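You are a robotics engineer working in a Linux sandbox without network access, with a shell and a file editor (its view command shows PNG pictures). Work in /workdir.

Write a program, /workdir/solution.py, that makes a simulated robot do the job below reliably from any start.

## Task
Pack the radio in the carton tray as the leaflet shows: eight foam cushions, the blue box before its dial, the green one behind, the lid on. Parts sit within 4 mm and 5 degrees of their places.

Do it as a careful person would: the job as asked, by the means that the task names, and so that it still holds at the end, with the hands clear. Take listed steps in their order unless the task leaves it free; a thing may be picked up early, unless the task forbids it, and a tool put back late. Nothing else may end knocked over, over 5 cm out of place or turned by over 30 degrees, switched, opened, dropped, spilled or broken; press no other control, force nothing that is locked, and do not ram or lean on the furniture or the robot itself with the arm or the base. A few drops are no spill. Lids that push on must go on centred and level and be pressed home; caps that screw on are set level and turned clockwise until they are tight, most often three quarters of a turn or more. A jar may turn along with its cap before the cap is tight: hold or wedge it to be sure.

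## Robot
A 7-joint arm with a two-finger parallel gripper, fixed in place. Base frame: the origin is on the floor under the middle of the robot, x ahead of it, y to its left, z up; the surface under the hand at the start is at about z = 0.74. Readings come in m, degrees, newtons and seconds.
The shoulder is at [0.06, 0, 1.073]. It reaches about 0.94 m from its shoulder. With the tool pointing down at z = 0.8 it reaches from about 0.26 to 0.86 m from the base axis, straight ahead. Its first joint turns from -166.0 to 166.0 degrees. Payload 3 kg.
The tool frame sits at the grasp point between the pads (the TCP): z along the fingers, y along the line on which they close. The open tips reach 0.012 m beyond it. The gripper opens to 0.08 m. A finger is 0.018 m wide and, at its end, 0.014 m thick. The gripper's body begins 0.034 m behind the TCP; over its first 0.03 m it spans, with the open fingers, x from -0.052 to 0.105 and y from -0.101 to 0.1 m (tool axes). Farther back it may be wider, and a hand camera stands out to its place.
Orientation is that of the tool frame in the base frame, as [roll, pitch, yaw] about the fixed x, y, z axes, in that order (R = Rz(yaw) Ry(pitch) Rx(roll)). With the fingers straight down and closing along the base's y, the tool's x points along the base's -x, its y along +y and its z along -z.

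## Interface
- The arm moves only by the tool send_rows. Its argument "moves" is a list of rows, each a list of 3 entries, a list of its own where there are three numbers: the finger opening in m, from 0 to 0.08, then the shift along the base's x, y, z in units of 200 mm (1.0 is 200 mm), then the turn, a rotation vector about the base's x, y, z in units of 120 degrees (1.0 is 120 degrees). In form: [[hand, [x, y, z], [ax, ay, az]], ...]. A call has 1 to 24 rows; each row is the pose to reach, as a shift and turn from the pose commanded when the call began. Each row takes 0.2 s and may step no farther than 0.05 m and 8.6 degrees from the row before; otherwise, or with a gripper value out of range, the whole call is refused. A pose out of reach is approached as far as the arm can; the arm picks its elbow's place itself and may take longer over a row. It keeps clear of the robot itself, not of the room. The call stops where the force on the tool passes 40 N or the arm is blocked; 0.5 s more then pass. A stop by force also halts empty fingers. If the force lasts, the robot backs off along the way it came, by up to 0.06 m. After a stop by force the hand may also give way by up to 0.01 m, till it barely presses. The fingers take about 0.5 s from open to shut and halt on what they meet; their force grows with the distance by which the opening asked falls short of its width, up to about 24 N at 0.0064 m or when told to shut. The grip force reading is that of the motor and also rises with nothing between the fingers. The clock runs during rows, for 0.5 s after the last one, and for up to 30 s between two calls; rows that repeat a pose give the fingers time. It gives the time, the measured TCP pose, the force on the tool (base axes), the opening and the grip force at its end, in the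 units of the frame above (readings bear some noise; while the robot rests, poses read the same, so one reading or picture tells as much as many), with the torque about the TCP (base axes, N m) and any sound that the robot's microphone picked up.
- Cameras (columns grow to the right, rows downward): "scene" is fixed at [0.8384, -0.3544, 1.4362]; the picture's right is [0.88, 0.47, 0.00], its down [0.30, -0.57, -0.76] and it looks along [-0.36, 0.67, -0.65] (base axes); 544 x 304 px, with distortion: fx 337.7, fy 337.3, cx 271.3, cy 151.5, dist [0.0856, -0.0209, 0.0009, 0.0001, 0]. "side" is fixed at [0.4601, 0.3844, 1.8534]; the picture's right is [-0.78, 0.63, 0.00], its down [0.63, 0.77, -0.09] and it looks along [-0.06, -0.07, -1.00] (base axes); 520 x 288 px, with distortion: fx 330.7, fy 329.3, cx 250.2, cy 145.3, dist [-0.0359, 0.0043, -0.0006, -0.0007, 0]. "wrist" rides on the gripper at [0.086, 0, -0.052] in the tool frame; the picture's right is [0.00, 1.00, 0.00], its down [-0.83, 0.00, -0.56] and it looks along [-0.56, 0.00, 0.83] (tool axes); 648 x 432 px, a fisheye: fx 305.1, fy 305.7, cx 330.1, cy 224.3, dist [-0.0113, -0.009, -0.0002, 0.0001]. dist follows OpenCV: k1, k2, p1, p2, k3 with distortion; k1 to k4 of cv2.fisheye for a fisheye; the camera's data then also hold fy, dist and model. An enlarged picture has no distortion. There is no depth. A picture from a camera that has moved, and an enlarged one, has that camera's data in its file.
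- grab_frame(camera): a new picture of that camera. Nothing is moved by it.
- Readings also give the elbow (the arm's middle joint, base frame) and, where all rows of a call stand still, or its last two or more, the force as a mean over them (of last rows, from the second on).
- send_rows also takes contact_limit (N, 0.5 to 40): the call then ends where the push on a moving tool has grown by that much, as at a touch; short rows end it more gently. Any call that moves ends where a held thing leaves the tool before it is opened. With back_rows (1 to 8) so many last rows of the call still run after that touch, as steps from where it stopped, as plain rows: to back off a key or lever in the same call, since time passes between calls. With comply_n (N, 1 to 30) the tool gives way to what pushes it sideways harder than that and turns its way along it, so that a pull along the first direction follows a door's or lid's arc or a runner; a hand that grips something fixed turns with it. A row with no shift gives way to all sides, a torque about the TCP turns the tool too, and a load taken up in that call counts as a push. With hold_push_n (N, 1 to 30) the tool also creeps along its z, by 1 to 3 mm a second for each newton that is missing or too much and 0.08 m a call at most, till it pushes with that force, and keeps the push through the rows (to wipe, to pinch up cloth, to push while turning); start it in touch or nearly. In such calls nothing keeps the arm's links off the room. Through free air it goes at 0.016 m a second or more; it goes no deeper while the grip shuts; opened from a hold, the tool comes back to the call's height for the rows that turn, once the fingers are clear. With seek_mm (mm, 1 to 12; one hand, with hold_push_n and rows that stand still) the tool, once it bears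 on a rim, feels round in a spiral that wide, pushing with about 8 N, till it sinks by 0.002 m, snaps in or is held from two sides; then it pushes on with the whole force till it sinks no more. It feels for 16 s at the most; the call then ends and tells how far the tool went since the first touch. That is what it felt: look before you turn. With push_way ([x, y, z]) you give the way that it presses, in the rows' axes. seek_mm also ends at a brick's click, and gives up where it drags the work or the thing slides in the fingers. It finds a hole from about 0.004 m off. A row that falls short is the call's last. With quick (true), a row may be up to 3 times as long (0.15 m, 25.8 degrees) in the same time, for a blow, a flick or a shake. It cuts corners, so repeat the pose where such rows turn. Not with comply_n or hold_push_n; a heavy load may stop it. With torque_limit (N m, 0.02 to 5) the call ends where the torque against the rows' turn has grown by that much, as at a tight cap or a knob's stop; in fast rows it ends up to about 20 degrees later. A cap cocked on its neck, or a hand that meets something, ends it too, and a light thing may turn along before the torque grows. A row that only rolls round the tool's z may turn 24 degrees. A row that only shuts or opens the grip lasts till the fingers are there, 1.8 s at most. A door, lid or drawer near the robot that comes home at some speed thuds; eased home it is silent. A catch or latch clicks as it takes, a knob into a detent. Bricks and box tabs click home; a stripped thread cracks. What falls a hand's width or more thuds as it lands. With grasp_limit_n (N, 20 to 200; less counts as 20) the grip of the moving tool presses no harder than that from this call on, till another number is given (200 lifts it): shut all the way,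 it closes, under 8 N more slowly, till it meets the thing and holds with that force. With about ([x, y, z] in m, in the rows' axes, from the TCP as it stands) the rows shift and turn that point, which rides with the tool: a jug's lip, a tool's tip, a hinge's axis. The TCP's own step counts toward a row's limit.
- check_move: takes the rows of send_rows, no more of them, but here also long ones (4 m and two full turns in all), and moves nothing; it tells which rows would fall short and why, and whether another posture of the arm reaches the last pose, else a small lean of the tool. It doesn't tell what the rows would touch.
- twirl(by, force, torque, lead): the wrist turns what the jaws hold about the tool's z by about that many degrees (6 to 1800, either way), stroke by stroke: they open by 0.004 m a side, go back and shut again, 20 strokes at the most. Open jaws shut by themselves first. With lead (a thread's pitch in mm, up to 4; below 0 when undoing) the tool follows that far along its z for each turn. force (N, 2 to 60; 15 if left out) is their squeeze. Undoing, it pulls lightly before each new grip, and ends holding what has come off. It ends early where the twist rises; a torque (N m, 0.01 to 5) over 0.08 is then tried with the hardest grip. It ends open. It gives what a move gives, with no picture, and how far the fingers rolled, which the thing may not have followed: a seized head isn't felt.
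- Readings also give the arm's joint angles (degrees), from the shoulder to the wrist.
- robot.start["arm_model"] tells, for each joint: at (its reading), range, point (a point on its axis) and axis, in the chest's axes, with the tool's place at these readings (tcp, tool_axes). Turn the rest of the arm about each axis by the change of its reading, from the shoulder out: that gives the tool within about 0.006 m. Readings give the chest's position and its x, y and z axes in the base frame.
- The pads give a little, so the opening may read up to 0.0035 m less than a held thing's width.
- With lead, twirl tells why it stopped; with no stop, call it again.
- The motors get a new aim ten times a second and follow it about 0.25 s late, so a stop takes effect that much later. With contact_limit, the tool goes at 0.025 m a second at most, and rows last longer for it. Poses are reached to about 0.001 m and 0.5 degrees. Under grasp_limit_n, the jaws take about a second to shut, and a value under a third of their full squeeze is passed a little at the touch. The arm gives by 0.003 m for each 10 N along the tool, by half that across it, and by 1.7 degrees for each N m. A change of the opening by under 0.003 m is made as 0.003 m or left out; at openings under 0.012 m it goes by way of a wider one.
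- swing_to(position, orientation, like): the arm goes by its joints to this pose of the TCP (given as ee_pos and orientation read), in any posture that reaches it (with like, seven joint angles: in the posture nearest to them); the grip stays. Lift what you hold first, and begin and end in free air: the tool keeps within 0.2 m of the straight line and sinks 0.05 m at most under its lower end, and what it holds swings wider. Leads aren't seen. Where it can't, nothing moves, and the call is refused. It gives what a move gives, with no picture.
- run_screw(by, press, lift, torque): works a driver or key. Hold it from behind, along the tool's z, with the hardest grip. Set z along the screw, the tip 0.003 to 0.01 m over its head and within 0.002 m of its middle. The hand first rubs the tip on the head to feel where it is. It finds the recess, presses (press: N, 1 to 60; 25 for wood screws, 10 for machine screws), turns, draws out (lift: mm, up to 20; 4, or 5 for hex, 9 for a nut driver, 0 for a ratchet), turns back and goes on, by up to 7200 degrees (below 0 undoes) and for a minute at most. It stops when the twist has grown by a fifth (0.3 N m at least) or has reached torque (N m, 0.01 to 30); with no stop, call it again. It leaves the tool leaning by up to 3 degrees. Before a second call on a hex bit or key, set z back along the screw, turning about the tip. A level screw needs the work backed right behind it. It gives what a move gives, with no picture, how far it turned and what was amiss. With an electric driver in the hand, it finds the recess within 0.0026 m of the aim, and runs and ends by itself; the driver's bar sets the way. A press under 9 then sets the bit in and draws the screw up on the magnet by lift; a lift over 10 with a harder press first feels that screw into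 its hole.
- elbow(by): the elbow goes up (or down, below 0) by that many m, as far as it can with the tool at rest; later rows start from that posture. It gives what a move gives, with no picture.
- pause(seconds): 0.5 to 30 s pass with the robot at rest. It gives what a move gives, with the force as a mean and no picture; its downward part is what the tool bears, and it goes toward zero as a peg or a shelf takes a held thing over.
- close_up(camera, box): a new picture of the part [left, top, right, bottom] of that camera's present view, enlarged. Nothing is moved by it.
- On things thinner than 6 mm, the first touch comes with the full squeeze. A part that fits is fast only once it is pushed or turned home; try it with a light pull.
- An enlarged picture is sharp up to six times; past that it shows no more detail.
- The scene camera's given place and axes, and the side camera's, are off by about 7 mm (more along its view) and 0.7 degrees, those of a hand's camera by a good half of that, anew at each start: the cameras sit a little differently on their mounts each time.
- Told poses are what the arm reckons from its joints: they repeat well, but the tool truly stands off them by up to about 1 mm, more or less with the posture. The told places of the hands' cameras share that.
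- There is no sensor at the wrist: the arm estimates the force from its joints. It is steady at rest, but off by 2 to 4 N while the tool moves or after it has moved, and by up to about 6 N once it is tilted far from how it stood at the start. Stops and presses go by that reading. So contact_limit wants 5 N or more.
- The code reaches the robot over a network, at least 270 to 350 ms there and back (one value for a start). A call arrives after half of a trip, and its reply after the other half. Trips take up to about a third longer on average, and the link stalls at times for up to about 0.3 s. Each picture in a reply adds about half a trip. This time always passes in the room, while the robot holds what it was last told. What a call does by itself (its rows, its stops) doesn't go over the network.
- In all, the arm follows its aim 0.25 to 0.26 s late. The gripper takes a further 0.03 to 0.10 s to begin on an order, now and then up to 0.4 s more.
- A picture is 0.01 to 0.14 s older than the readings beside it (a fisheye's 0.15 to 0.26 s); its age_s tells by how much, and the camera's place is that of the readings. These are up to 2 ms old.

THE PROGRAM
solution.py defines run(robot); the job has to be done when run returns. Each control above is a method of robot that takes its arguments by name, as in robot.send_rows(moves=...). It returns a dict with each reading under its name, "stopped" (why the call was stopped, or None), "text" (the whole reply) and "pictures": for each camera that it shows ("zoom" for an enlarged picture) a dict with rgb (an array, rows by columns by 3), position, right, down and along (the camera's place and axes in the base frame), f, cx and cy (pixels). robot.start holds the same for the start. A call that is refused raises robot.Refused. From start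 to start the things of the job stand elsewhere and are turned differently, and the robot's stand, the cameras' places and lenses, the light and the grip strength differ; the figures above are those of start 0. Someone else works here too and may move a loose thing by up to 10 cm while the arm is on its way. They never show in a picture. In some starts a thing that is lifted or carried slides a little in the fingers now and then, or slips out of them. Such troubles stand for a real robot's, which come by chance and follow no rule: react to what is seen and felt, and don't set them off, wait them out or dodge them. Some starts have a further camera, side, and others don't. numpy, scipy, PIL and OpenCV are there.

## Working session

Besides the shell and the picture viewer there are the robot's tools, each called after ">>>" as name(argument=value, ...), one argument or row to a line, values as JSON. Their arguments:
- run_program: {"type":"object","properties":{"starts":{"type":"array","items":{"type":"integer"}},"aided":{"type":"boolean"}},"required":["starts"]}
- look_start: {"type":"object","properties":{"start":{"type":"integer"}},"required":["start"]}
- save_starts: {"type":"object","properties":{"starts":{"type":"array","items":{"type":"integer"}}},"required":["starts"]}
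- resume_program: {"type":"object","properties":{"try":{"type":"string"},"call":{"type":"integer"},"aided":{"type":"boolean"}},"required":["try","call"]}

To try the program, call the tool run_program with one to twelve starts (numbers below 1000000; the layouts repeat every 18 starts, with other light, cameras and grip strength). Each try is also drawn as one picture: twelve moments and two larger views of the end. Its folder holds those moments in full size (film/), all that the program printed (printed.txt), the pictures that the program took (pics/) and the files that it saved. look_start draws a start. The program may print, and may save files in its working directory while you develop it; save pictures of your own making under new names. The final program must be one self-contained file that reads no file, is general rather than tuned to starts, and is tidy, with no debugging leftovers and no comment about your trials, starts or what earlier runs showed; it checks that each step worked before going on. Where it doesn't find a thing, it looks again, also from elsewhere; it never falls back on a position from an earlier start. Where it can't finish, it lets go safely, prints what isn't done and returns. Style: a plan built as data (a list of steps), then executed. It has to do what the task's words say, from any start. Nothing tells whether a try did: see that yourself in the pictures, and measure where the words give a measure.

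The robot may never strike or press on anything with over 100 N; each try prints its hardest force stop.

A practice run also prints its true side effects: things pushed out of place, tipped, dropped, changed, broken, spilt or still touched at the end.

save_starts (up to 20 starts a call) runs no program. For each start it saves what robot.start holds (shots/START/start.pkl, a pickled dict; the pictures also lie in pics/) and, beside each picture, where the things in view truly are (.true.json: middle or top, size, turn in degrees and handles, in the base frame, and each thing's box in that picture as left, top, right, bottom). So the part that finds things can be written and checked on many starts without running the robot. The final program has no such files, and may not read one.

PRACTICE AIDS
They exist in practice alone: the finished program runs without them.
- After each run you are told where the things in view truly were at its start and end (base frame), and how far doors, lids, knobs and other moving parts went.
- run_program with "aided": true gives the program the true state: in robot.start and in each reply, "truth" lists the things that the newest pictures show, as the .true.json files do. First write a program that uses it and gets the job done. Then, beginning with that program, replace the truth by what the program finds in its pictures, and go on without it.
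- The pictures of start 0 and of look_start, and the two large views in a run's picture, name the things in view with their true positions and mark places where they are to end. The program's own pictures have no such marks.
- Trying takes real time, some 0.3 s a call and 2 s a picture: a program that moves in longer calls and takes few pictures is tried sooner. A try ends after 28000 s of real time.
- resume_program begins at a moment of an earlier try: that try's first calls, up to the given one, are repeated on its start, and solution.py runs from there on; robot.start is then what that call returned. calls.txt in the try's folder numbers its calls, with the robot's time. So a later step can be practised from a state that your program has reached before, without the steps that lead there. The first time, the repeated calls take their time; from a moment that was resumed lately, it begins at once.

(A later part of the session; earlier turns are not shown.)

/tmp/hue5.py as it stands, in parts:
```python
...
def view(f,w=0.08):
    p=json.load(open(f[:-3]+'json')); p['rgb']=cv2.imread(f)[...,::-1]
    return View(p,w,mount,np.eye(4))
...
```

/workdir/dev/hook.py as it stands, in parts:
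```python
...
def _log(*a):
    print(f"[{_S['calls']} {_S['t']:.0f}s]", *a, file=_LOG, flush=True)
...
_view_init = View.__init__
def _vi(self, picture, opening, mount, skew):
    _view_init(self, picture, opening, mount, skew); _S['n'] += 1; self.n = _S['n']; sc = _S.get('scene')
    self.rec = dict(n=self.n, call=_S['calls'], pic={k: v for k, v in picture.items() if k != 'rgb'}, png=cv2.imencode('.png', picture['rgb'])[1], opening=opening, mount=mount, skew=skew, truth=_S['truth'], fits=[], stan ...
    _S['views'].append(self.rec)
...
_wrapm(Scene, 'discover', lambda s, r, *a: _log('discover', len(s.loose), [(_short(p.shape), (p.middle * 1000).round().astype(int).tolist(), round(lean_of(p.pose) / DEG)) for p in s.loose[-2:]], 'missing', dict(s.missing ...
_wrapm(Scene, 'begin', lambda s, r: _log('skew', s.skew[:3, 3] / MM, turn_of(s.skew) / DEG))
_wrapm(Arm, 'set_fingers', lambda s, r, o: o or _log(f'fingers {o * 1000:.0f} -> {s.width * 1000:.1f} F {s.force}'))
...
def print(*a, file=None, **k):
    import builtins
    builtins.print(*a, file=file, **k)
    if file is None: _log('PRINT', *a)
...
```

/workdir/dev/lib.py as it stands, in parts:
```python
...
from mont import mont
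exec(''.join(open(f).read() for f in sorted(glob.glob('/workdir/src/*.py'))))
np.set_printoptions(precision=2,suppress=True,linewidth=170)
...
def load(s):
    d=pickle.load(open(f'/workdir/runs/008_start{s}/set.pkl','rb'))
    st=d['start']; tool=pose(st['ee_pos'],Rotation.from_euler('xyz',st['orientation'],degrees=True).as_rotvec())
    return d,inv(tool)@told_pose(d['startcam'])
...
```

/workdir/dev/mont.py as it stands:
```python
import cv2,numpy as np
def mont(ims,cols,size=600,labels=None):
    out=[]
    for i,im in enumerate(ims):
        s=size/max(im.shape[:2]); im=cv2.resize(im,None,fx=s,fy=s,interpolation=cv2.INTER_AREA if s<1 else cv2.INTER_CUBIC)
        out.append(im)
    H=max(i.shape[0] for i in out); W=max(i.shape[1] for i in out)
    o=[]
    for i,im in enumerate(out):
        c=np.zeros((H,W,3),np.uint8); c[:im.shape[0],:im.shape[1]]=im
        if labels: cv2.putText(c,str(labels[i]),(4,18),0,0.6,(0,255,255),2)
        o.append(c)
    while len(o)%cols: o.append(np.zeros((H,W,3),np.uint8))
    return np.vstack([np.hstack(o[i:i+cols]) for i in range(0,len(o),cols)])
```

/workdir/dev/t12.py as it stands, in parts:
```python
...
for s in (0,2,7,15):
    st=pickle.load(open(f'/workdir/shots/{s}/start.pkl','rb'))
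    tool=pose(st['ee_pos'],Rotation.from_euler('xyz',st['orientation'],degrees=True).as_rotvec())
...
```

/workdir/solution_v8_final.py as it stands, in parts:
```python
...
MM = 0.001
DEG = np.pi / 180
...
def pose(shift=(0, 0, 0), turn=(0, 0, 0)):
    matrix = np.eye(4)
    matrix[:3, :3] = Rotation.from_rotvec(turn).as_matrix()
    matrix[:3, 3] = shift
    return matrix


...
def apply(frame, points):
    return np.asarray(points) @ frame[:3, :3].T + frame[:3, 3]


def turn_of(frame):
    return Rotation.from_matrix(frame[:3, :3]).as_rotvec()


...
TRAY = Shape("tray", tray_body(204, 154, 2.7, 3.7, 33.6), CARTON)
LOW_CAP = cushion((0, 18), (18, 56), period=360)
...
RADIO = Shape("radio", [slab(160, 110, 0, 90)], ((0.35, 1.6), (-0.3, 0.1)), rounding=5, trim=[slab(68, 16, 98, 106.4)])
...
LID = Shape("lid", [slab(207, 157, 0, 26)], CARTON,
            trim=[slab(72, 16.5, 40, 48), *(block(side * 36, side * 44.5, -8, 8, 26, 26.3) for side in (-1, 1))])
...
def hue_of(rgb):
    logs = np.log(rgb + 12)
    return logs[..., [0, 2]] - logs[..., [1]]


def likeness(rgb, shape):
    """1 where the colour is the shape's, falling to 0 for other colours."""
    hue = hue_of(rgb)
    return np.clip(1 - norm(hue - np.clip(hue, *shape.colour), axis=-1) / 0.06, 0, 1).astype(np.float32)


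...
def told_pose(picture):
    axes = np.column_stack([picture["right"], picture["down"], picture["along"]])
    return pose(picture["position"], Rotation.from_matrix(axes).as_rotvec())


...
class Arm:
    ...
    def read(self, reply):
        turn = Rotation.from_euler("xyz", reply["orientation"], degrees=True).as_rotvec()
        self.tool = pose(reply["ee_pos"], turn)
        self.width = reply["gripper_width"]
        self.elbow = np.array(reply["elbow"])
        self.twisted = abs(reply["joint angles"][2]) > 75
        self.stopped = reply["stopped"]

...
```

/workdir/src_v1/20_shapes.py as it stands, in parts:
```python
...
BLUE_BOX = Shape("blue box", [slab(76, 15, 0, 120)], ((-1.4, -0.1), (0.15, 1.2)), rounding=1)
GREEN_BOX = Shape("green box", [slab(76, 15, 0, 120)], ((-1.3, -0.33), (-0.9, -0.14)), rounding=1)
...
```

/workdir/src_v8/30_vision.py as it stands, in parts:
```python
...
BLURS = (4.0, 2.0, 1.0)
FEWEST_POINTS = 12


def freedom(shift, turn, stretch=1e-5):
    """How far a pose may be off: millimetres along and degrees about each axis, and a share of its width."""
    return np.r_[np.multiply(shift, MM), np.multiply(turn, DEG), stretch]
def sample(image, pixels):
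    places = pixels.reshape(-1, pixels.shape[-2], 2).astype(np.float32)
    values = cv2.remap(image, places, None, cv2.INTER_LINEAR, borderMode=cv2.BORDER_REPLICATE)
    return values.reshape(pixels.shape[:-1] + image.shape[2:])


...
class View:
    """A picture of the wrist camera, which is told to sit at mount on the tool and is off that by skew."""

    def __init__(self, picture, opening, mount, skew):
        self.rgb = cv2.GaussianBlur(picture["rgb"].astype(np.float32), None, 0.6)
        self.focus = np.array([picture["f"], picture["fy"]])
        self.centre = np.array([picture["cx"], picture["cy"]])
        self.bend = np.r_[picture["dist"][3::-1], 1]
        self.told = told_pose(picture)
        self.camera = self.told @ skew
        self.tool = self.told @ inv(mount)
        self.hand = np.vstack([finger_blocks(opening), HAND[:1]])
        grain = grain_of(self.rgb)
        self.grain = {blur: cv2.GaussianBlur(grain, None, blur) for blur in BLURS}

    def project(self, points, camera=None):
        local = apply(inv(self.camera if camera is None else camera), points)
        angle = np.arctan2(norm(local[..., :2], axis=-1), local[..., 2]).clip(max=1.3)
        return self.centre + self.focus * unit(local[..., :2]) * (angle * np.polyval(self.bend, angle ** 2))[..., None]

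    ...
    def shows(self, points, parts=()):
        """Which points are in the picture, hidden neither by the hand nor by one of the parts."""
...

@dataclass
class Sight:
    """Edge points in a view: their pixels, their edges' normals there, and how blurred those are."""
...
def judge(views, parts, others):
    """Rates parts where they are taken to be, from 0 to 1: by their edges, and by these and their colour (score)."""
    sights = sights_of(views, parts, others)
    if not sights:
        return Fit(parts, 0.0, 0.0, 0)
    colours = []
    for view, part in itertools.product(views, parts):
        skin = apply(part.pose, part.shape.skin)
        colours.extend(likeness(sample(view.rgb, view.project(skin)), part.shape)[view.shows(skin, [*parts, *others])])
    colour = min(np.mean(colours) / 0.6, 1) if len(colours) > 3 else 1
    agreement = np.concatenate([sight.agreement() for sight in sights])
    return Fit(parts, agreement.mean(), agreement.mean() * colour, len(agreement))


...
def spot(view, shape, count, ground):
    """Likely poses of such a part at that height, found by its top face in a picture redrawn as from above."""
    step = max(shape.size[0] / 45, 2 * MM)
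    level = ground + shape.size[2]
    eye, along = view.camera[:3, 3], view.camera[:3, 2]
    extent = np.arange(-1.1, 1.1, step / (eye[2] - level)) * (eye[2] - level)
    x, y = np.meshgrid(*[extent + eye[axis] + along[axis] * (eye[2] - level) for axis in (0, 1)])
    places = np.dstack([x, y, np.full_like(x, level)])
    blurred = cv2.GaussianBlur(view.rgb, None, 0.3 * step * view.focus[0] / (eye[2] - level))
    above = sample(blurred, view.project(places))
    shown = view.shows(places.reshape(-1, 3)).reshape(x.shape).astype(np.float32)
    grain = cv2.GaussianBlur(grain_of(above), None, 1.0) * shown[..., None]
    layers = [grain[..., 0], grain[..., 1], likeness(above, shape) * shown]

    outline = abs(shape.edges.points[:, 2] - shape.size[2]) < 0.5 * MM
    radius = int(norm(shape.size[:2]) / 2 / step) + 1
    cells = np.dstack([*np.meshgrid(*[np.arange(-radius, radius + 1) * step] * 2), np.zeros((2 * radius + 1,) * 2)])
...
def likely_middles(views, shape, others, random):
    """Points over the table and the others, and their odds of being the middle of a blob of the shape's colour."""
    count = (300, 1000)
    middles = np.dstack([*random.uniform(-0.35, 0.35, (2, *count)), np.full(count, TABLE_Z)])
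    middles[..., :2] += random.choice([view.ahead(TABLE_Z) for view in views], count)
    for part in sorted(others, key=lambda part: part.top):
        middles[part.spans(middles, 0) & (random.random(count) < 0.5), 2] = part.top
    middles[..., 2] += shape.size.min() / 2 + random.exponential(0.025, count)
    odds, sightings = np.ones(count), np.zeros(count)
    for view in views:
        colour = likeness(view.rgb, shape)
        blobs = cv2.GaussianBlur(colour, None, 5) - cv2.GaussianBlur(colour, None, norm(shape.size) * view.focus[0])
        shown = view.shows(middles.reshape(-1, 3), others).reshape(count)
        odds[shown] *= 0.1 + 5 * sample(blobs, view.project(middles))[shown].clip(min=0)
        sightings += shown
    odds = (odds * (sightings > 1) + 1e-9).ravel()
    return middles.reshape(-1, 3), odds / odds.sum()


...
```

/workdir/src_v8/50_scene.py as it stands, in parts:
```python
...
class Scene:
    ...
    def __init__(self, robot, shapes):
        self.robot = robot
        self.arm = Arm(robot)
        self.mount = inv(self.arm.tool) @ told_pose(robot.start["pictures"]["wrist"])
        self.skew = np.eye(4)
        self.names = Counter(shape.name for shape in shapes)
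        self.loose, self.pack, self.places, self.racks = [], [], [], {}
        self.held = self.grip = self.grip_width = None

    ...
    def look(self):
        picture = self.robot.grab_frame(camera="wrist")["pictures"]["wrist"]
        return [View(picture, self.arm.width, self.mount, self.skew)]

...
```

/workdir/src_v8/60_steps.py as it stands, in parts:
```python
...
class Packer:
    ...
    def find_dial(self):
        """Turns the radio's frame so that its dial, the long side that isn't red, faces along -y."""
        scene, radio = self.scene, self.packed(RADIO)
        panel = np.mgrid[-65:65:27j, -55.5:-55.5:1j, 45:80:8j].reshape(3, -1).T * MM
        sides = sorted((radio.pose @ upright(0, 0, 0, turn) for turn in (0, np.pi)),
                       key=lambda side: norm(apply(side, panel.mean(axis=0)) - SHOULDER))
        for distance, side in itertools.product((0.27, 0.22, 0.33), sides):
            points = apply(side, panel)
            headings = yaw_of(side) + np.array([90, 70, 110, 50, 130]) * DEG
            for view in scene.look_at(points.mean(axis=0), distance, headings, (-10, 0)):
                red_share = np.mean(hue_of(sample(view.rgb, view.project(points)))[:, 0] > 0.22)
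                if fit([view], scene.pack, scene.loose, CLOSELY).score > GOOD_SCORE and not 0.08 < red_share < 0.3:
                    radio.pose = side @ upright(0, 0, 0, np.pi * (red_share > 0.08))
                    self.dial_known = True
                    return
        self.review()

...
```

```bash
cd /workdir; cat > /tmp/hue6.py <<'E'
import glob,cv2,numpy as np,pickle
exec(''.join(open(f).read() for f in sorted(glob.glob('/workdir/src_v8/*.py'))))
np.set_printoptions(precision=3,suppress=True,linewidth=200)
D=pickle.load(open('/tmp/hues.pkl','rb'))
def cast(g):
    l=np.log(g); return np.median(l-l[:,[1]],axis=0)
C={s:cast(g) for s,(g,G,S) in D.items()}
A=np.array(list(C.values())); print('finger',np.percentile(A[:,[0,2]],[0,5,50,95,100],axis=0).T)
print('first vs lookouts',np.std([cast(np.vstack(G))-C[s] for s,(g,G,S) in D.items() if G],axis=0))
nom=np.median(A,axis=0); print(nom)
def bal(c,s):
    gain=np.exp(nom-C[s]); return np.minimum(c*gain/gain.min(),255)
for shape in (LOW_CAP,TRAY,LID,RADIO,BLUE_BOX,GREEN_BOX):
    print(shape.name,shape.colour.T.tolist())
    for mode in ('raw','bal'):
        M=[];L=[];ALL=[]
        for s,(g,G,S) in D.items():
            cs=[(c if mode=='raw' else bal(c,s)) for n,w,c in S if n==shape.name]
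            if not cs: continue
            M+=[np.median(hue_of(c),axis=0) for c in cs]; L+=[likeness(c,shape).mean() for c in cs]; ALL+=[hue_of(c) for c in cs]
        print('  ',mode,len(M),'median/view',np.percentile(M,[0,1,10,50,90,99,100],axis=0).T.round(2).tolist(),'like',np.percentile(L,[0,1,5,25,50]).round(2))
        print('       all',np.percentile(np.vstack(ALL),[1,5,25,50,75,95,99],axis=0).T.round(2).tolist())
E
python3 /tmp/hue6.py
```

```text
finger [[-0.09  -0.063 -0.008  0.041  0.067]
 [-0.134 -0.109 -0.047  0.023  0.057]]
first vs lookouts [0.008 0.    0.014]
[-0.008  0.    -0.047]
cushion [[-0.07, 0.07], [-0.1, 0.06]]
   raw 4234 median/view [[-0.08, -0.06, -0.03, 0.0, 0.03, 0.06, 0.08], [-0.13, -0.09, -0.06, -0.02, 0.01, 0.04, 0.06]] like [0.47 0.91 0.99 1.   1.  ]
       all [[-0.06, -0.04, -0.01, 0.0, 0.02, 0.04, 0.06], [-0.1, -0.08, -0.04, -0.02, -0.0, 0.02, 0.04]]
   bal 4234 median/view [[-0.03, -0.02, -0.01, 0.0, 0.01, 0.03, 0.04], [-0.09, -0.07, -0.05, -0.02, 0.01, 0.03, 0.05]] like [0.7 1.  1.  1.  1. ]
       all [[-0.03, -0.02, -0.0, 0.0, 0.01, 0.02, 0.03], [-0.08, -0.06, -0.04, -0.02, -0.0, 0.02, 0.03]]
tray [[0.08, 0.4], [-0.6, -0.17]]
   raw 344 median/view [[0.08, 0.1, 0.15, 0.2, 0.24, 0.27, 0.27], [-0.41, -0.4, -0.37, -0.32, -0.26, -0.24, -0.22]] like [0.62 0.67 0.72 0.87 0.94]
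       all [[-0.09, 0.02, 0.13, 0.19, 0.23, 0.27, 0.29], [-0.42, -0.4, -0.35, -0.32, -0.28, -0.22, -0.18]]
   bal 344 median/view [[0.13, 0.14, 0.17, 0.19, 0.22, 0.23, 0.24], [-0.38, -0.37, -0.34, -0.32, -0.29, -0.27, -0.26]] like [0.7  0.71 0.75 0.89 0.94]
       all [[-0.08, 0.03, 0.13, 0.19, 0.22, 0.25, 0.26], [-0.39, -0.37, -0.34, -0.32, -0.28, -0.24, -0.21]]
lid [[0.08, 0.4], [-0.6, -0.17]]
   raw 418 median/view [[0.08, 0.12, 0.15, 0.21, 0.27, 0.31, 0.32], [-0.42, -0.41, -0.38, -0.33, -0.26, -0.22, -0.21]] like [0.56 0.6  0.6  0.67 0.67]
       all [[0.1, 0.13, 0.18, 0.23, 0.54, 0.77, 0.88], [-0.43, -0.4, -0.36, -0.32, -0.27, -0.19, -0.1]]
   bal 418 median/view [[0.1, 0.13, 0.17, 0.21, 0.25, 0.27, 0.28], [-0.38, -0.37, -0.35, -0.32, -0.29, -0.25, -0.23]] like [0.56 0.6  0.6  0.67 0.67]
       all [[0.11, 0.14, 0.18, 0.22, 0.54, 0.76, 0.88], [-0.39, -0.37, -0.35, -0.32, -0.28, -0.2, -0.1]]
radio [[0.35, 1.6], [-0.3, 0.1]]
   raw 510 median/view [[0.49, 0.56, 0.66, 0.84, 0.92, 0.96, 0.98], [-0.22, -0.21, -0.18, -0.12, -0.06, -0.02, 0.01]] like [0.83 0.9  0.96 1.   1.  ]
       all [[0.36, 0.53, 0.74, 0.82, 0.88, 0.94, 0.98], [-0.22, -0.19, -0.15, -0.12, -0.09, -0.04, -0.01]]
   bal 510 median/view [[0.47, 0.53, 0.66, 0.85, 0.9, 0.93, 0.94], [-0.18, -0.17, -0.15, -0.12, -0.08, -0.05, -0.03]] like [0.83 0.9  0.95 1.   1.  ]
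       all [[0.36, 0.55, 0.75, 0.83, 0.89, 0.93, 0.95], [-0.18, -0.17, -0.14, -0.12, -0.1, -0.06, -0.03]]
blue box [[-1.4, -0.1], [0.15, 1.2]]
   raw 534 median/view [[-0.51, -0.45, -0.41, -0.36, -0.32, -0.29, -0.27], [0.25, 0.31, 0.36, 0.42, 0.47, 0.52, 0.54]] like [0.76 1.   1.   1.   1.  ]
       all [[-0.46, -0.43, -0.39, -0.36, -0.33, -0.28, -0.24], [0.27, 0.31, 0.38, 0.41, 0.44, 0.49, 0.53]]
   bal 534 median/view [[-0.51, -0.41, -0.39, -0.37, -0.34, -0.32, -0.26], [0.25, 0.33, 0.38, 0.43, 0.46, 0.49, 0.5]] like [0.75 1.   1.   1.   1.  ]
       all [[-0.43, -0.41, -0.38, -0.37, -0.35, -0.3, -0.25], [0.29, 0.33, 0.39, 0.43, 0.45, 0.48, 0.5]]
green box [[-1.3, -0.33], [-0.9, -0.14]]
   raw 569 median/view [[-0.64, -0.62, -0.54, -0.48, -0.44, -0.41, -0.39], [-0.51, -0.5, -0.45, -0.41, -0.36, -0.31, -0.3]] like [0.58 0.58 0.9  1.   1.  ]
       all [[-0.63, -0.56, -0.51, -0.48, -0.45, -0.39, -0.21], [-0.5, -0.47, -0.43, -0.4, -0.37, -0.32, -0.24]]
   bal 569 median/view [[-0.68, -0.63, -0.52, -0.49, -0.46, -0.43, -0.41], [-0.48, -0.45, -0.43, -0.4, -0.37, -0.34, -0.31]] like [0.58 0.58 0.93 1.   1.  ]
       all [[-0.64, -0.54, -0.51, -0.49, -0.46, -0.41, -0.23], [-0.47, -0.44, -0.41, -0.4, -0.38, -0.34, -0.2]]
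```

```bash
cd /workdir; cat /tmp/edit.py; cat > /tmp/e1.py <<'E'
exec(open('/tmp/edit.py').read())
f='/workdir/src/30_vision.py'
s=open(f).read()
def rep(a,b):
    global s
    assert s.count(a)==1,a
    s=s.replace(a,b)
rep('''FEWEST_POINTS = 12
''','''FEWEST_POINTS = 12
# Points on the grey of the wide open fingers, in the tool's frame, and that grey's red and blue as shares of its green.
GREY_POINTS = np.array([(11, side * y, z) for side in (-1, 1) for y, z in np.linspace((50, -14), (56, -28), 8)]) * MM
GREY = np.array([0.99, 1, 0.955])
''')
rep('''    """A picture of the wrist camera, which is told to sit at mount on the tool and is off that by skew."""

    def __init__(self, picture, opening, mount, skew):
        self.rgb = cv2.GaussianBlur(picture["rgb"].astype(np.float32), None, 0.6)
''','''    """A picture of the wrist camera, which is told to sit at mount on the tool and is off that by skew.

    Colours are judged in a copy of it (balanced) whose cast is undone by the gains.
    """

    def __init__(self, picture, opening, mount, skew, gains=1):
        self.rgb = cv2.GaussianBlur(picture["rgb"].astype(np.float32), None, 0.6)
        self.balanced = np.minimum(self.rgb * gains, 255).astype(np.float32)
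''')
rep('''@dataclass
class Sight:''','''def white_balance(view):
    """The gains for red, green and blue that give the open fingers their true grey; glare stays white."""
    greys = sample(view.rgb, view.project(apply(view.tool, GREY_POINTS))) + 1
    gains = GREY / np.median(greys / greys[:, [1]], axis=0)
    return gains / gains.min()


@dataclass
class Sight:''')
rep('''        colours.extend(likeness(sample(view.rgb, view.project(skin)), part.shape)[view.shows(skin, [*parts, *others])])
''','''        shown = view.shows(skin, [*parts, *others])
        colours.extend(likeness(sample(view.balanced, view.project(skin)), part.shape)[shown])
''')
rep("blurred = cv2.GaussianBlur(view.rgb, None, 0.3","blurred = cv2.GaussianBlur(view.balanced, None, 0.3")
rep("colour = likeness(view.rgb, shape)","colour = likeness(view.balanced, shape)")
open(f,'w').write(s)
f='/workdir/src/50_scene.py'
s=open(f).read()
rep('''        self.skew = np.eye(4)
''','''        self.skew = np.eye(4)
        self.gains = white_balance(View(robot.start["pictures"]["wrist"], self.arm.width, self.mount, self.skew))
''')
rep("self.arm.width, self.mount, self.skew)]","self.arm.width, self.mount, self.skew, self.gains)]")
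open(f,'w').write(s)
f='/workdir/src/60_steps.py'
s=open(f).read()
rep("hue_of(sample(view.rgb, view.project(points)))","hue_of(sample(view.balanced, view.project(points)))")
open(f,'w').write(s)
f='/workdir/dev/hook.py'
s=open(f).read()
rep('''def _vi(self, picture, opening, mount, skew):
    _view_init(self, picture, opening, mount, skew); _S['n'] += 1''','''def _vi(self, picture, opening, mount, skew, gains=1):
    _view_init(self, picture, opening, mount, skew, gains); _S['n'] += 1''')
rep("mount=mount, skew=skew, truth","mount=mount, skew=skew, gains=gains, truth")
rep("_log('skew', s.skew[:3, 3] / MM, turn_of(s.skew) / DEG))","_log('skew', s.skew[:3, 3] / MM, turn_of(s.skew) / DEG, 'gains', s.gains * 100))")
open(f,'w').write(s)
E
python3 /tmp/e1.py; awk 'length>120{print FILENAME": "FNR}' src/*.py; grep -n "view.rgb\|\.rgb" src/*.py; cat build.sh
```

```text
def sub(path, pairs):
    s=open(path).read()
    for a,b in pairs:
        assert s.count(a)==1,(path,s.count(a),a[:70])
        s=s.replace(a,b)
    open(path,'w').write(s)
def between(path, start, end, new):
    s=open(path).read(); assert s.count(start)==1,(start,s.count(start)); i=s.index(start); j=s.index(end,i+1)
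    open(path,'w').write(s[:i]+new+s[j:])
src/30_vision.py:57:        self.rgb = cv2.GaussianBlur(picture["rgb"].astype(np.float32), None, 0.6)
src/30_vision.py:58:        self.balanced = np.minimum(self.rgb * gains, 255).astype(np.float32)
src/30_vision.py:66:        grain = grain_of(self.rgb)
src/30_vision.py:82:        shown = ((pixels > 4) & (pixels < np.subtract(self.rgb.shape[1::-1], 5))).all(axis=1)
src/30_vision.py:108:    greys = sample(view.rgb, view.project(apply(view.tool, GREY_POINTS))) + 1
src/30_vision.py:131:        lines = np.mean([sample(self.view.rgb, across + side * ways) for side in (-3, -1.5, 0, 1.5, 3)], axis=0)
#!/bin/bash
cd /workdir; cat src/*.py > solution.py
[ "$1" != final ] && cat dev/hook.py >> solution.py
[ -n "$2" ] && cat $2 >> solution.py
python -c "import ast;ast.parse(open('solution.py').read())" && wc -l solution.py
```

>>> save_starts(
  starts=[2020,2021,2022,2023,2024,2025,2026,2027,2028,2029,2030,2031,2032,2033,2034,2035,2036,2037,2038,2039],
)

```text
shots/2020: start.pkl, pics/000_scene.true.json, pics/000_wrist.true.json, pics/000_side.true.json
shots/2021: start.pkl, pics/000_scene.true.json, pics/000_wrist.true.json, pics/000_side.true.json
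shots/2022: start.pkl, pics/000_scene.true.json, pics/000_wrist.true.json, pics/000_side.true.json
shots/2023: start.pkl, pics/000_scene.true.json, pics/000_wrist.true.json, pics/000_side.true.json
shots/2024: start.pkl, pics/000_scene.true.json, pics/000_wrist.true.json, pics/000_side.true.json
shots/2025: start.pkl, pics/000_scene.true.json, pics/000_wrist.true.json, pics/000_side.true.json
shots/2026: start.pkl, pics/000_scene.true.json, pics/000_wrist.true.json, pics/000_side.true.json
shots/2027: start.pkl, pics/000_scene.true.json, pics/000_wrist.true.json, pics/000_side.true.json
shots/2028: start.pkl, pics/000_scene.true.json, pics/000_wrist.true.json, pics/000_side.true.json
shots/2029: start.pkl, pics/000_scene.true.json, pics/000_wrist.true.json, pics/000_side.true.json
shots/2030: start.pkl, pics/000_scene.true.json, pics/000_wrist.true.json, pics/000_side.true.json
shots/2031: start.pkl, pics/000_scene.true.json, pics/000_wrist.true.json, pics/000_side.true.json
shots/2032: start.pkl, pics/000_scene.true.json, pics/000_wrist.true.json, pics/000_side.true.json
shots/2033: start.pkl, pics/000_scene.true.json, pics/000_wrist.true.json, pics/000_side.true.json
shots/2034: start.pkl, pics/000_scene.true.json, pics/000_wrist.true.json, pics/000_side.true.json
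shots/2035: start.pkl, pics/000_scene.true.json, pics/000_wrist.true.json, pics/000_side.true.json
shots/2036: start.pkl, pics/000_scene.true.json, pics/000_wrist.true.json, pics/000_side.true.json
shots/2037: start.pkl, pics/000_scene.true.json, pics/000_wrist.true.json, pics/000_side.true.json
shots/2038: start.pkl, pics/000_scene.true.json, pics/000_wrist.true.json, pics/000_side.true.json
shots/2039: start.pkl, pics/000_scene.true.json, pics/000_wrist.true.json, pics/000_side.true.json
```

>>> save_starts(
  starts=[2040,2041,2042,2043,2044,2045,2046,2047,2048,2049,2050,2051,2052,2053,2054,2055,2056,2057,2058,2059],
)

```text
shots/2040: start.pkl, pics/000_scene.true.json, pics/000_wrist.true.json, pics/000_side.true.json
shots/2041: start.pkl, pics/000_scene.true.json, pics/000_wrist.true.json, pics/000_side.true.json
shots/2042: start.pkl, pics/000_scene.true.json, pics/000_wrist.true.json, pics/000_side.true.json
shots/2043: start.pkl, pics/000_scene.true.json, pics/000_wrist.true.json, pics/000_side.true.json
shots/2044: start.pkl, pics/000_scene.true.json, pics/000_wrist.true.json, pics/000_side.true.json
shots/2045: start.pkl, pics/000_scene.true.json, pics/000_wrist.true.json, pics/000_side.true.json
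shots/2046: start.pkl, pics/000_scene.true.json, pics/000_wrist.true.json, pics/000_side.true.json
shots/2047: start.pkl, pics/000_scene.true.json, pics/000_wrist.true.json, pics/000_side.true.json
shots/2048: start.pkl, pics/000_scene.true.json, pics/000_wrist.true.json, pics/000_side.true.json
shots/2049: start.pkl, pics/000_scene.true.json, pics/000_wrist.true.json, pics/000_side.true.json
shots/2050: start.pkl, pics/000_scene.true.json, pics/000_wrist.true.json, pics/000_side.true.json
shots/2051: start.pkl, pics/000_scene.true.json, pics/000_wrist.true.json, pics/000_side.true.json
shots/2052: start.pkl, pics/000_scene.true.json, pics/000_wrist.true.json, pics/000_side.true.json
shots/2053: start.pkl, pics/000_scene.true.json, pics/000_wrist.true.json, pics/000_side.true.json
shots/2054: start.pkl, pics/000_scene.true.json, pics/000_wrist.true.json, pics/000_side.true.json
shots/2055: start.pkl, pics/000_scene.true.json, pics/000_wrist.true.json, pics/000_side.true.json
shots/2056: start.pkl, pics/000_scene.true.json, pics/000_wrist.true.json, pics/000_side.true.json
shots/2057: start.pkl, pics/000_scene.true.json, pics/000_wrist.true.json, pics/000_side.true.json
shots/2058: start.pkl, pics/000_scene.true.json, pics/000_wrist.true.json, pics/000_side.true.json
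shots/2059: start.pkl, pics/000_scene.true.json, pics/000_wrist.true.json, pics/000_side.true.json
```

>>> save_starts(
  starts=[2060,2061,2062,2063,2064,2065,2066,2067,2068,2069,2070,2071,2072,2073,2074,2075,2076,2077,2078,2079],
)

```text
shots/2060: start.pkl, pics/000_scene.true.json, pics/000_wrist.true.json, pics/000_side.true.json
shots/2061: start.pkl, pics/000_scene.true.json, pics/000_wrist.true.json, pics/000_side.true.json
shots/2062: start.pkl, pics/000_scene.true.json, pics/000_wrist.true.json, pics/000_side.true.json
shots/2063: start.pkl, pics/000_scene.true.json, pics/000_wrist.true.json, pics/000_side.true.json
shots/2064: start.pkl, pics/000_scene.true.json, pics/000_wrist.true.json, pics/000_side.true.json
shots/2065: start.pkl, pics/000_scene.true.json, pics/000_wrist.true.json, pics/000_side.true.json
shots/2066: start.pkl, pics/000_scene.true.json, pics/000_wrist.true.json, pics/000_side.true.json
shots/2067: start.pkl, pics/000_scene.true.json, pics/000_wrist.true.json, pics/000_side.true.json
shots/2068: start.pkl, pics/000_scene.true.json, pics/000_wrist.true.json, pics/000_side.true.json
shots/2069: start.pkl, pics/000_scene.true.json, pics/000_wrist.true.json, pics/000_side.true.json
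shots/2070: start.pkl, pics/000_scene.true.json, pics/000_wrist.true.json, pics/000_side.true.json
shots/2071: start.pkl, pics/000_scene.true.json, pics/000_wrist.true.json, pics/000_side.true.json
shots/2072: start.pkl, pics/000_scene.true.json, pics/000_wrist.true.json, pics/000_side.true.json
shots/2073: start.pkl, pics/000_scene.true.json, pics/000_wrist.true.json, pics/000_side.true.json
shots/2074: start.pkl, pics/000_scene.true.json, pics/000_wrist.true.json, pics/000_side.true.json
shots/2075: start.pkl, pics/000_scene.true.json, pics/000_wrist.true.json, pics/000_side.true.json
shots/2076: start.pkl, pics/000_scene.true.json, pics/000_wrist.true.json, pics/000_side.true.json
shots/2077: start.pkl, pics/000_scene.true.json, pics/000_wrist.true.json, pics/000_side.true.json
shots/2078: start.pkl, pics/000_scene.true.json, pics/000_wrist.true.json, pics/000_side.true.json
shots/2079: start.pkl, pics/000_scene.true.json, pics/000_wrist.true.json, pics/000_side.true.json
```

>>> save_starts(
  starts=[2080,2081,2082,2083,2084,2085,2086,2087,2088,2089,2090,2091,2092,2093,2094,2095,2096,2097,2098,2099],
)

```text
shots/2080: start.pkl, pics/000_scene.true.json, pics/000_wrist.true.json, pics/000_side.true.json
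shots/2081: start.pkl, pics/000_scene.true.json, pics/000_wrist.true.json, pics/000_side.true.json
shots/2082: start.pkl, pics/000_scene.true.json, pics/000_wrist.true.json, pics/000_side.true.json
shots/2083: start.pkl, pics/000_scene.true.json, pics/000_wrist.true.json, pics/000_side.true.json
shots/2084: start.pkl, pics/000_scene.true.json, pics/000_wrist.true.json, pics/000_side.true.json
shots/2085: start.pkl, pics/000_scene.true.json, pics/000_wrist.true.json, pics/000_side.true.json
shots/2086: start.pkl, pics/000_scene.true.json, pics/000_wrist.true.json, pics/000_side.true.json
shots/2087: start.pkl, pics/000_scene.true.json, pics/000_wrist.true.json, pics/000_side.true.json
shots/2088: start.pkl, pics/000_scene.true.json, pics/000_wrist.true.json, pics/000_side.true.json
shots/2089: start.pkl, pics/000_scene.true.json, pics/000_wrist.true.json, pics/000_side.true.json
shots/2090: start.pkl, pics/000_scene.true.json, pics/000_wrist.true.json, pics/000_side.true.json
shots/2091: start.pkl, pics/000_scene.true.json, pics/000_wrist.true.json, pics/000_side.true.json
shots/2092: start.pkl, pics/000_scene.true.json, pics/000_wrist.true.json, pics/000_side.true.json
shots/2093: start.pkl, pics/000_scene.true.json, pics/000_wrist.true.json, pics/000_side.true.json
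shots/2094: start.pkl, pics/000_scene.true.json, pics/000_wrist.true.json, pics/000_side.true.json
shots/2095: start.pkl, pics/000_scene.true.json, pics/000_wrist.true.json, pics/000_side.true.json
shots/2096: start.pkl, pics/000_scene.true.json, pics/000_wrist.true.json, pics/000_side.true.json
shots/2097: start.pkl, pics/000_scene.true.json, pics/000_wrist.true.json, pics/000_side.true.json
shots/2098: start.pkl, pics/000_scene.true.json, pics/000_wrist.true.json, pics/000_side.true.json
shots/2099: start.pkl, pics/000_scene.true.json, pics/000_wrist.true.json, pics/000_side.true.json
```

>>> save_starts(
  starts=[2100,2101,2102,2103,2104,2105,2106,2107,2108,2109,2110,2111,2112,2113,2114,2115,2116,2117,2118,2119],
)

```text
shots/2100: start.pkl, pics/000_scene.true.json, pics/000_wrist.true.json, pics/000_side.true.json
shots/2101: start.pkl, pics/000_scene.true.json, pics/000_wrist.true.json, pics/000_side.true.json
shots/2102: start.pkl, pics/000_scene.true.json, pics/000_wrist.true.json, pics/000_side.true.json
shots/2103: start.pkl, pics/000_scene.true.json, pics/000_wrist.true.json, pics/000_side.true.json
shots/2104: start.pkl, pics/000_scene.true.json, pics/000_wrist.true.json, pics/000_side.true.json
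shots/2105: start.pkl, pics/000_scene.true.json, pics/000_wrist.true.json, pics/000_side.true.json
shots/2106: start.pkl, pics/000_scene.true.json, pics/000_wrist.true.json, pics/000_side.true.json
shots/2107: start.pkl, pics/000_scene.true.json, pics/000_wrist.true.json, pics/000_side.true.json
shots/2108: start.pkl, pics/000_scene.true.json, pics/000_wrist.true.json, pics/000_side.true.json
shots/2109: start.pkl, pics/000_scene.true.json, pics/000_wrist.true.json, pics/000_side.true.json
shots/2110: start.pkl, pics/000_scene.true.json, pics/000_wrist.true.json, pics/000_side.true.json
shots/2111: start.pkl, pics/000_scene.true.json, pics/000_wrist.true.json, pics/000_side.true.json
shots/2112: start.pkl, pics/000_scene.true.json, pics/000_wrist.true.json, pics/000_side.true.json
shots/2113: start.pkl, pics/000_scene.true.json, pics/000_wrist.true.json, pics/000_side.true.json
shots/2114: start.pkl, pics/000_scene.true.json, pics/000_wrist.true.json, pics/000_side.true.json
shots/2115: start.pkl, pics/000_scene.true.json, pics/000_wrist.true.json, pics/000_side.true.json
shots/2116: start.pkl, pics/000_scene.true.json, pics/000_wrist.true.json, pics/000_side.true.json
shots/2117: start.pkl, pics/000_scene.true.json, pics/000_wrist.true.json, pics/000_side.true.json
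shots/2118: start.pkl, pics/000_scene.true.json, pics/000_wrist.true.json, pics/000_side.true.json
shots/2119: start.pkl, pics/000_scene.true.json, pics/000_wrist.true.json, pics/000_side.true.json
```

```bash
cd /workdir; diff -rq src src_v8; cat > /tmp/ext.py <<'E'
import glob,cv2,numpy as np,pickle,sys
sys.path.insert(0,'/workdir/dev')
from mont import mont
exec(''.join(open(f).read() for f in sorted(glob.glob('/workdir/src/*.py'))))
np.set_printoptions(precision=3,suppress=True,linewidth=200)
R=[];I={}
for s in range(2000,2120):
    d=pickle.load(open(f'shots/{s}/start.pkl','rb')); p=d['pictures']['wrist']
    tool=pose(d['ee_pos'],Rotation.from_euler('xyz',d['orientation'],degrees=True).as_rotvec())
    v=View(p,d['gripper_width'],inv(tool)@told_pose(p),np.eye(4)); g=white_balance(v); l=np.log(g/g[1])
    raw=p['rgb'].astype(np.float32); c=raw[40:400,100:550]; grey=c.mean(2)
    noise=np.median(abs(grey-cv2.medianBlur(grey,3))+0)+np.mean(np.minimum(abs(grey-cv2.GaussianBlur(grey,None,1)),3))
    sharp=np.percentile(abs(cv2.Laplacian(cv2.GaussianBlur(grey,None,0.6),-1)),99.5)/np.percentile(abs(cv2.Laplacian(cv2.GaussianBlur(grey,None,2.5),-1)),99.5)
    R.append([s,-l[0],-l[2],grey.mean(),(c.min(2)>250).mean(),noise,sharp,d['gripper_width']]); I[s]=np.vstack([v.rgb,View(p,.08,v.told,np.eye(4),g).balanced])[...,::-1].astype(np.uint8)
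R=np.array(R); sel=[]
for k,n in enumerate(['red','blue','bright','glare','noise','sharp','width'],1):
    o=np.argsort(R[:,k]); print(n,np.median(R[:,k]).round(3),'low',[(int(R[i,0]),round(R[i,k],3)) for i in o[:3]],'high',[(int(R[i,0]),round(R[i,k],3)) for i in o[::-1][:3]])
    if n!='width': sel+=[int(R[o[0],0]),int(R[o[-1],0])]
sel=list(dict.fromkeys(sel)); print(sel,[s%18 for s in sel])
rows=[np.hstack([cv2.putText(cv2.resize(I[s],(260,346),interpolation=cv2.INTER_AREA),str(s),(4,16),0,.55,(0,255,255),2) for s in (sel+sel)[k:k+6]]) for k in (0,6)]
cv2.imwrite('v/a.png',np.vstack(rows))
E
python3 /tmp/ext.py 2>&1 | sed 's/np.float64//g'
```

```text
Files src/30_vision.py and src_v8/30_vision.py differ
Files src/50_scene.py and src_v8/50_scene.py differ
Files src/60_steps.py and src_v8/60_steps.py differ
red -0.003 low [(2048, (-0.091)), (2087, (-0.067)), (2080, (-0.067))] high [(2054, (0.065)), (2067, (0.055)), (2037, (0.054))]
blue -0.01 low [(2107, (-0.08)), (2067, (-0.074)), (2090, (-0.071))] high [(2048, (0.087)), (2043, (0.069)), (2097, (0.066))]
bright 127.159 low [(2096, (91.579)), (2026, (94.243)), (2036, (97.002))] high [(2020, (160.171)), (2011, (160.102)), (2017, (159.523))]
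glare 0.0 low [(2000, (0.0)), (2001, (0.0)), (2002, (0.0))] high [(2011, (0.056)), (2082, (0.046)), (2047, (0.033))]
noise 1.569 low [(2001, (1.169)), (2037, (1.175)), (2081, (1.22))] high [(2091, (2.711)), (2049, (2.62)), (2030, (2.612))]
sharp 6.214 low [(2086, (3.738)), (2081, (4.081)), (2104, (4.091))] high [(2112, (9.982)), (2078, (9.482)), (2111, (9.353))]
width 0.08 low [(2000, (0.08)), (2014, (0.08)), (2015, (0.08))] high [(2099, (0.08)), (2063, (0.08)), (2103, (0.08))]
[2048, 2054, 2107, 2096, 2020, 2000, 2011, 2001, 2091, 2086, 2112] [14, 2, 1, 8, 4, 2, 13, 3, 3, 16, 6]
```

View /workdir/v/a.png

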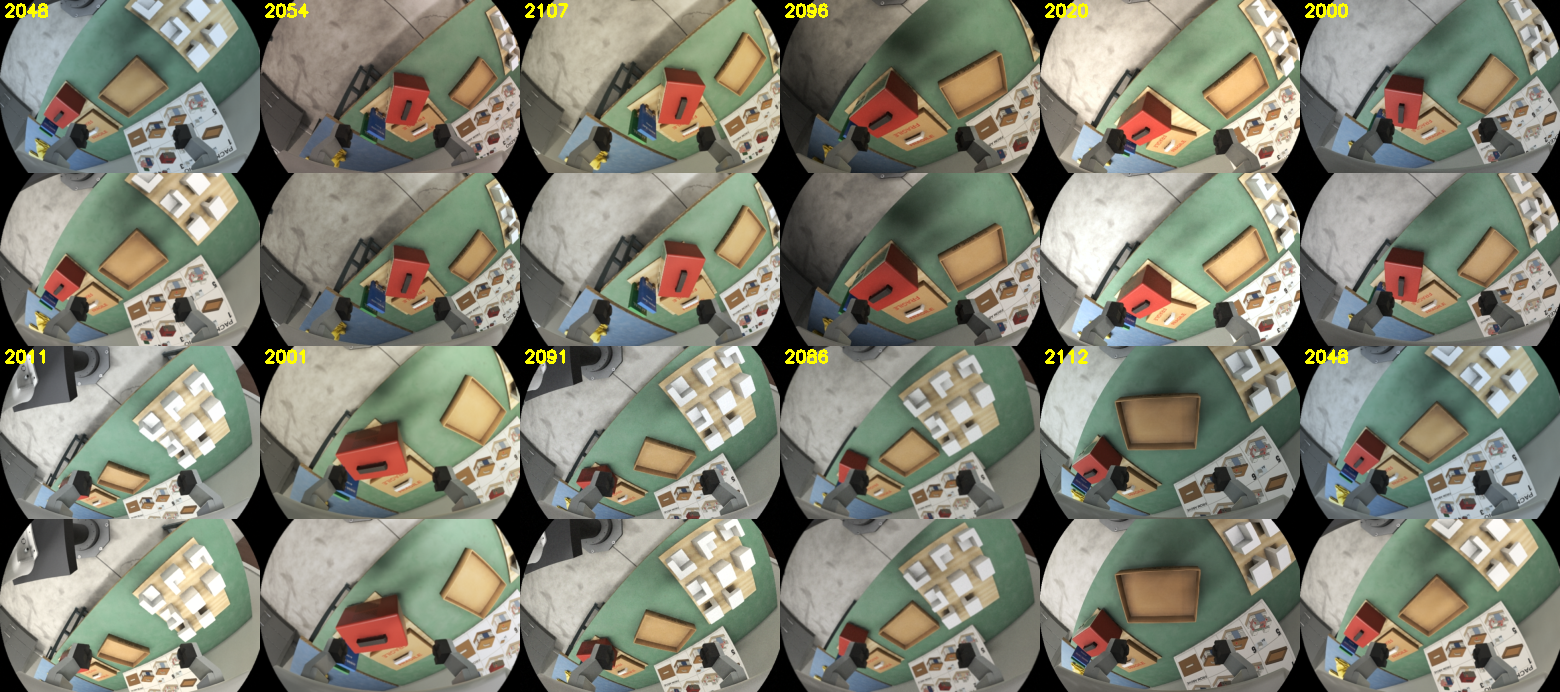

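```bash
cd /workdir; ./build.sh dev; cat dev/odd.sh dev/sum.sh
```

```text
1686 solution.py
#!/bin/bash
# odd.sh RUN width nlines : unusual events
for d in runs/$1*; do echo "== $d $(grep -c STEP $d/log.txt) steps $(tail -1 $d/log.txt | cut -c1-60)"; grep -E "left the tool|NEAR|SEATED.*False|lower False|SHORT|Traceback|Error|DRAGGED|CHOOSE.*None|thud|TRANSFER|SETDOWN|FINDPACK|TUCK|PRINT|STOP.*(force|blocked)|MEDDLE|SCORE" $d/log.txt | cut -c1-${2:-200} | head -${3:-14}; done
#!/bin/bash
for d in runs/$1*; do echo "$(basename $d) drops $(grep -c MEDDLE $d/log.txt) real $(grep 'left the tool' $d/log.txt | grep -v MEDDLE | grep -c -E 'w 0.0( |$)') transfers $(grep -c TRANSFER $d/log.txt) $(grep SCORE $d/log.txt | cut -d' ' -f4- | cut -c1-130) $(grep -E 'PRINT|Error' $d/log.txt | cut -c1-90)"; done
```

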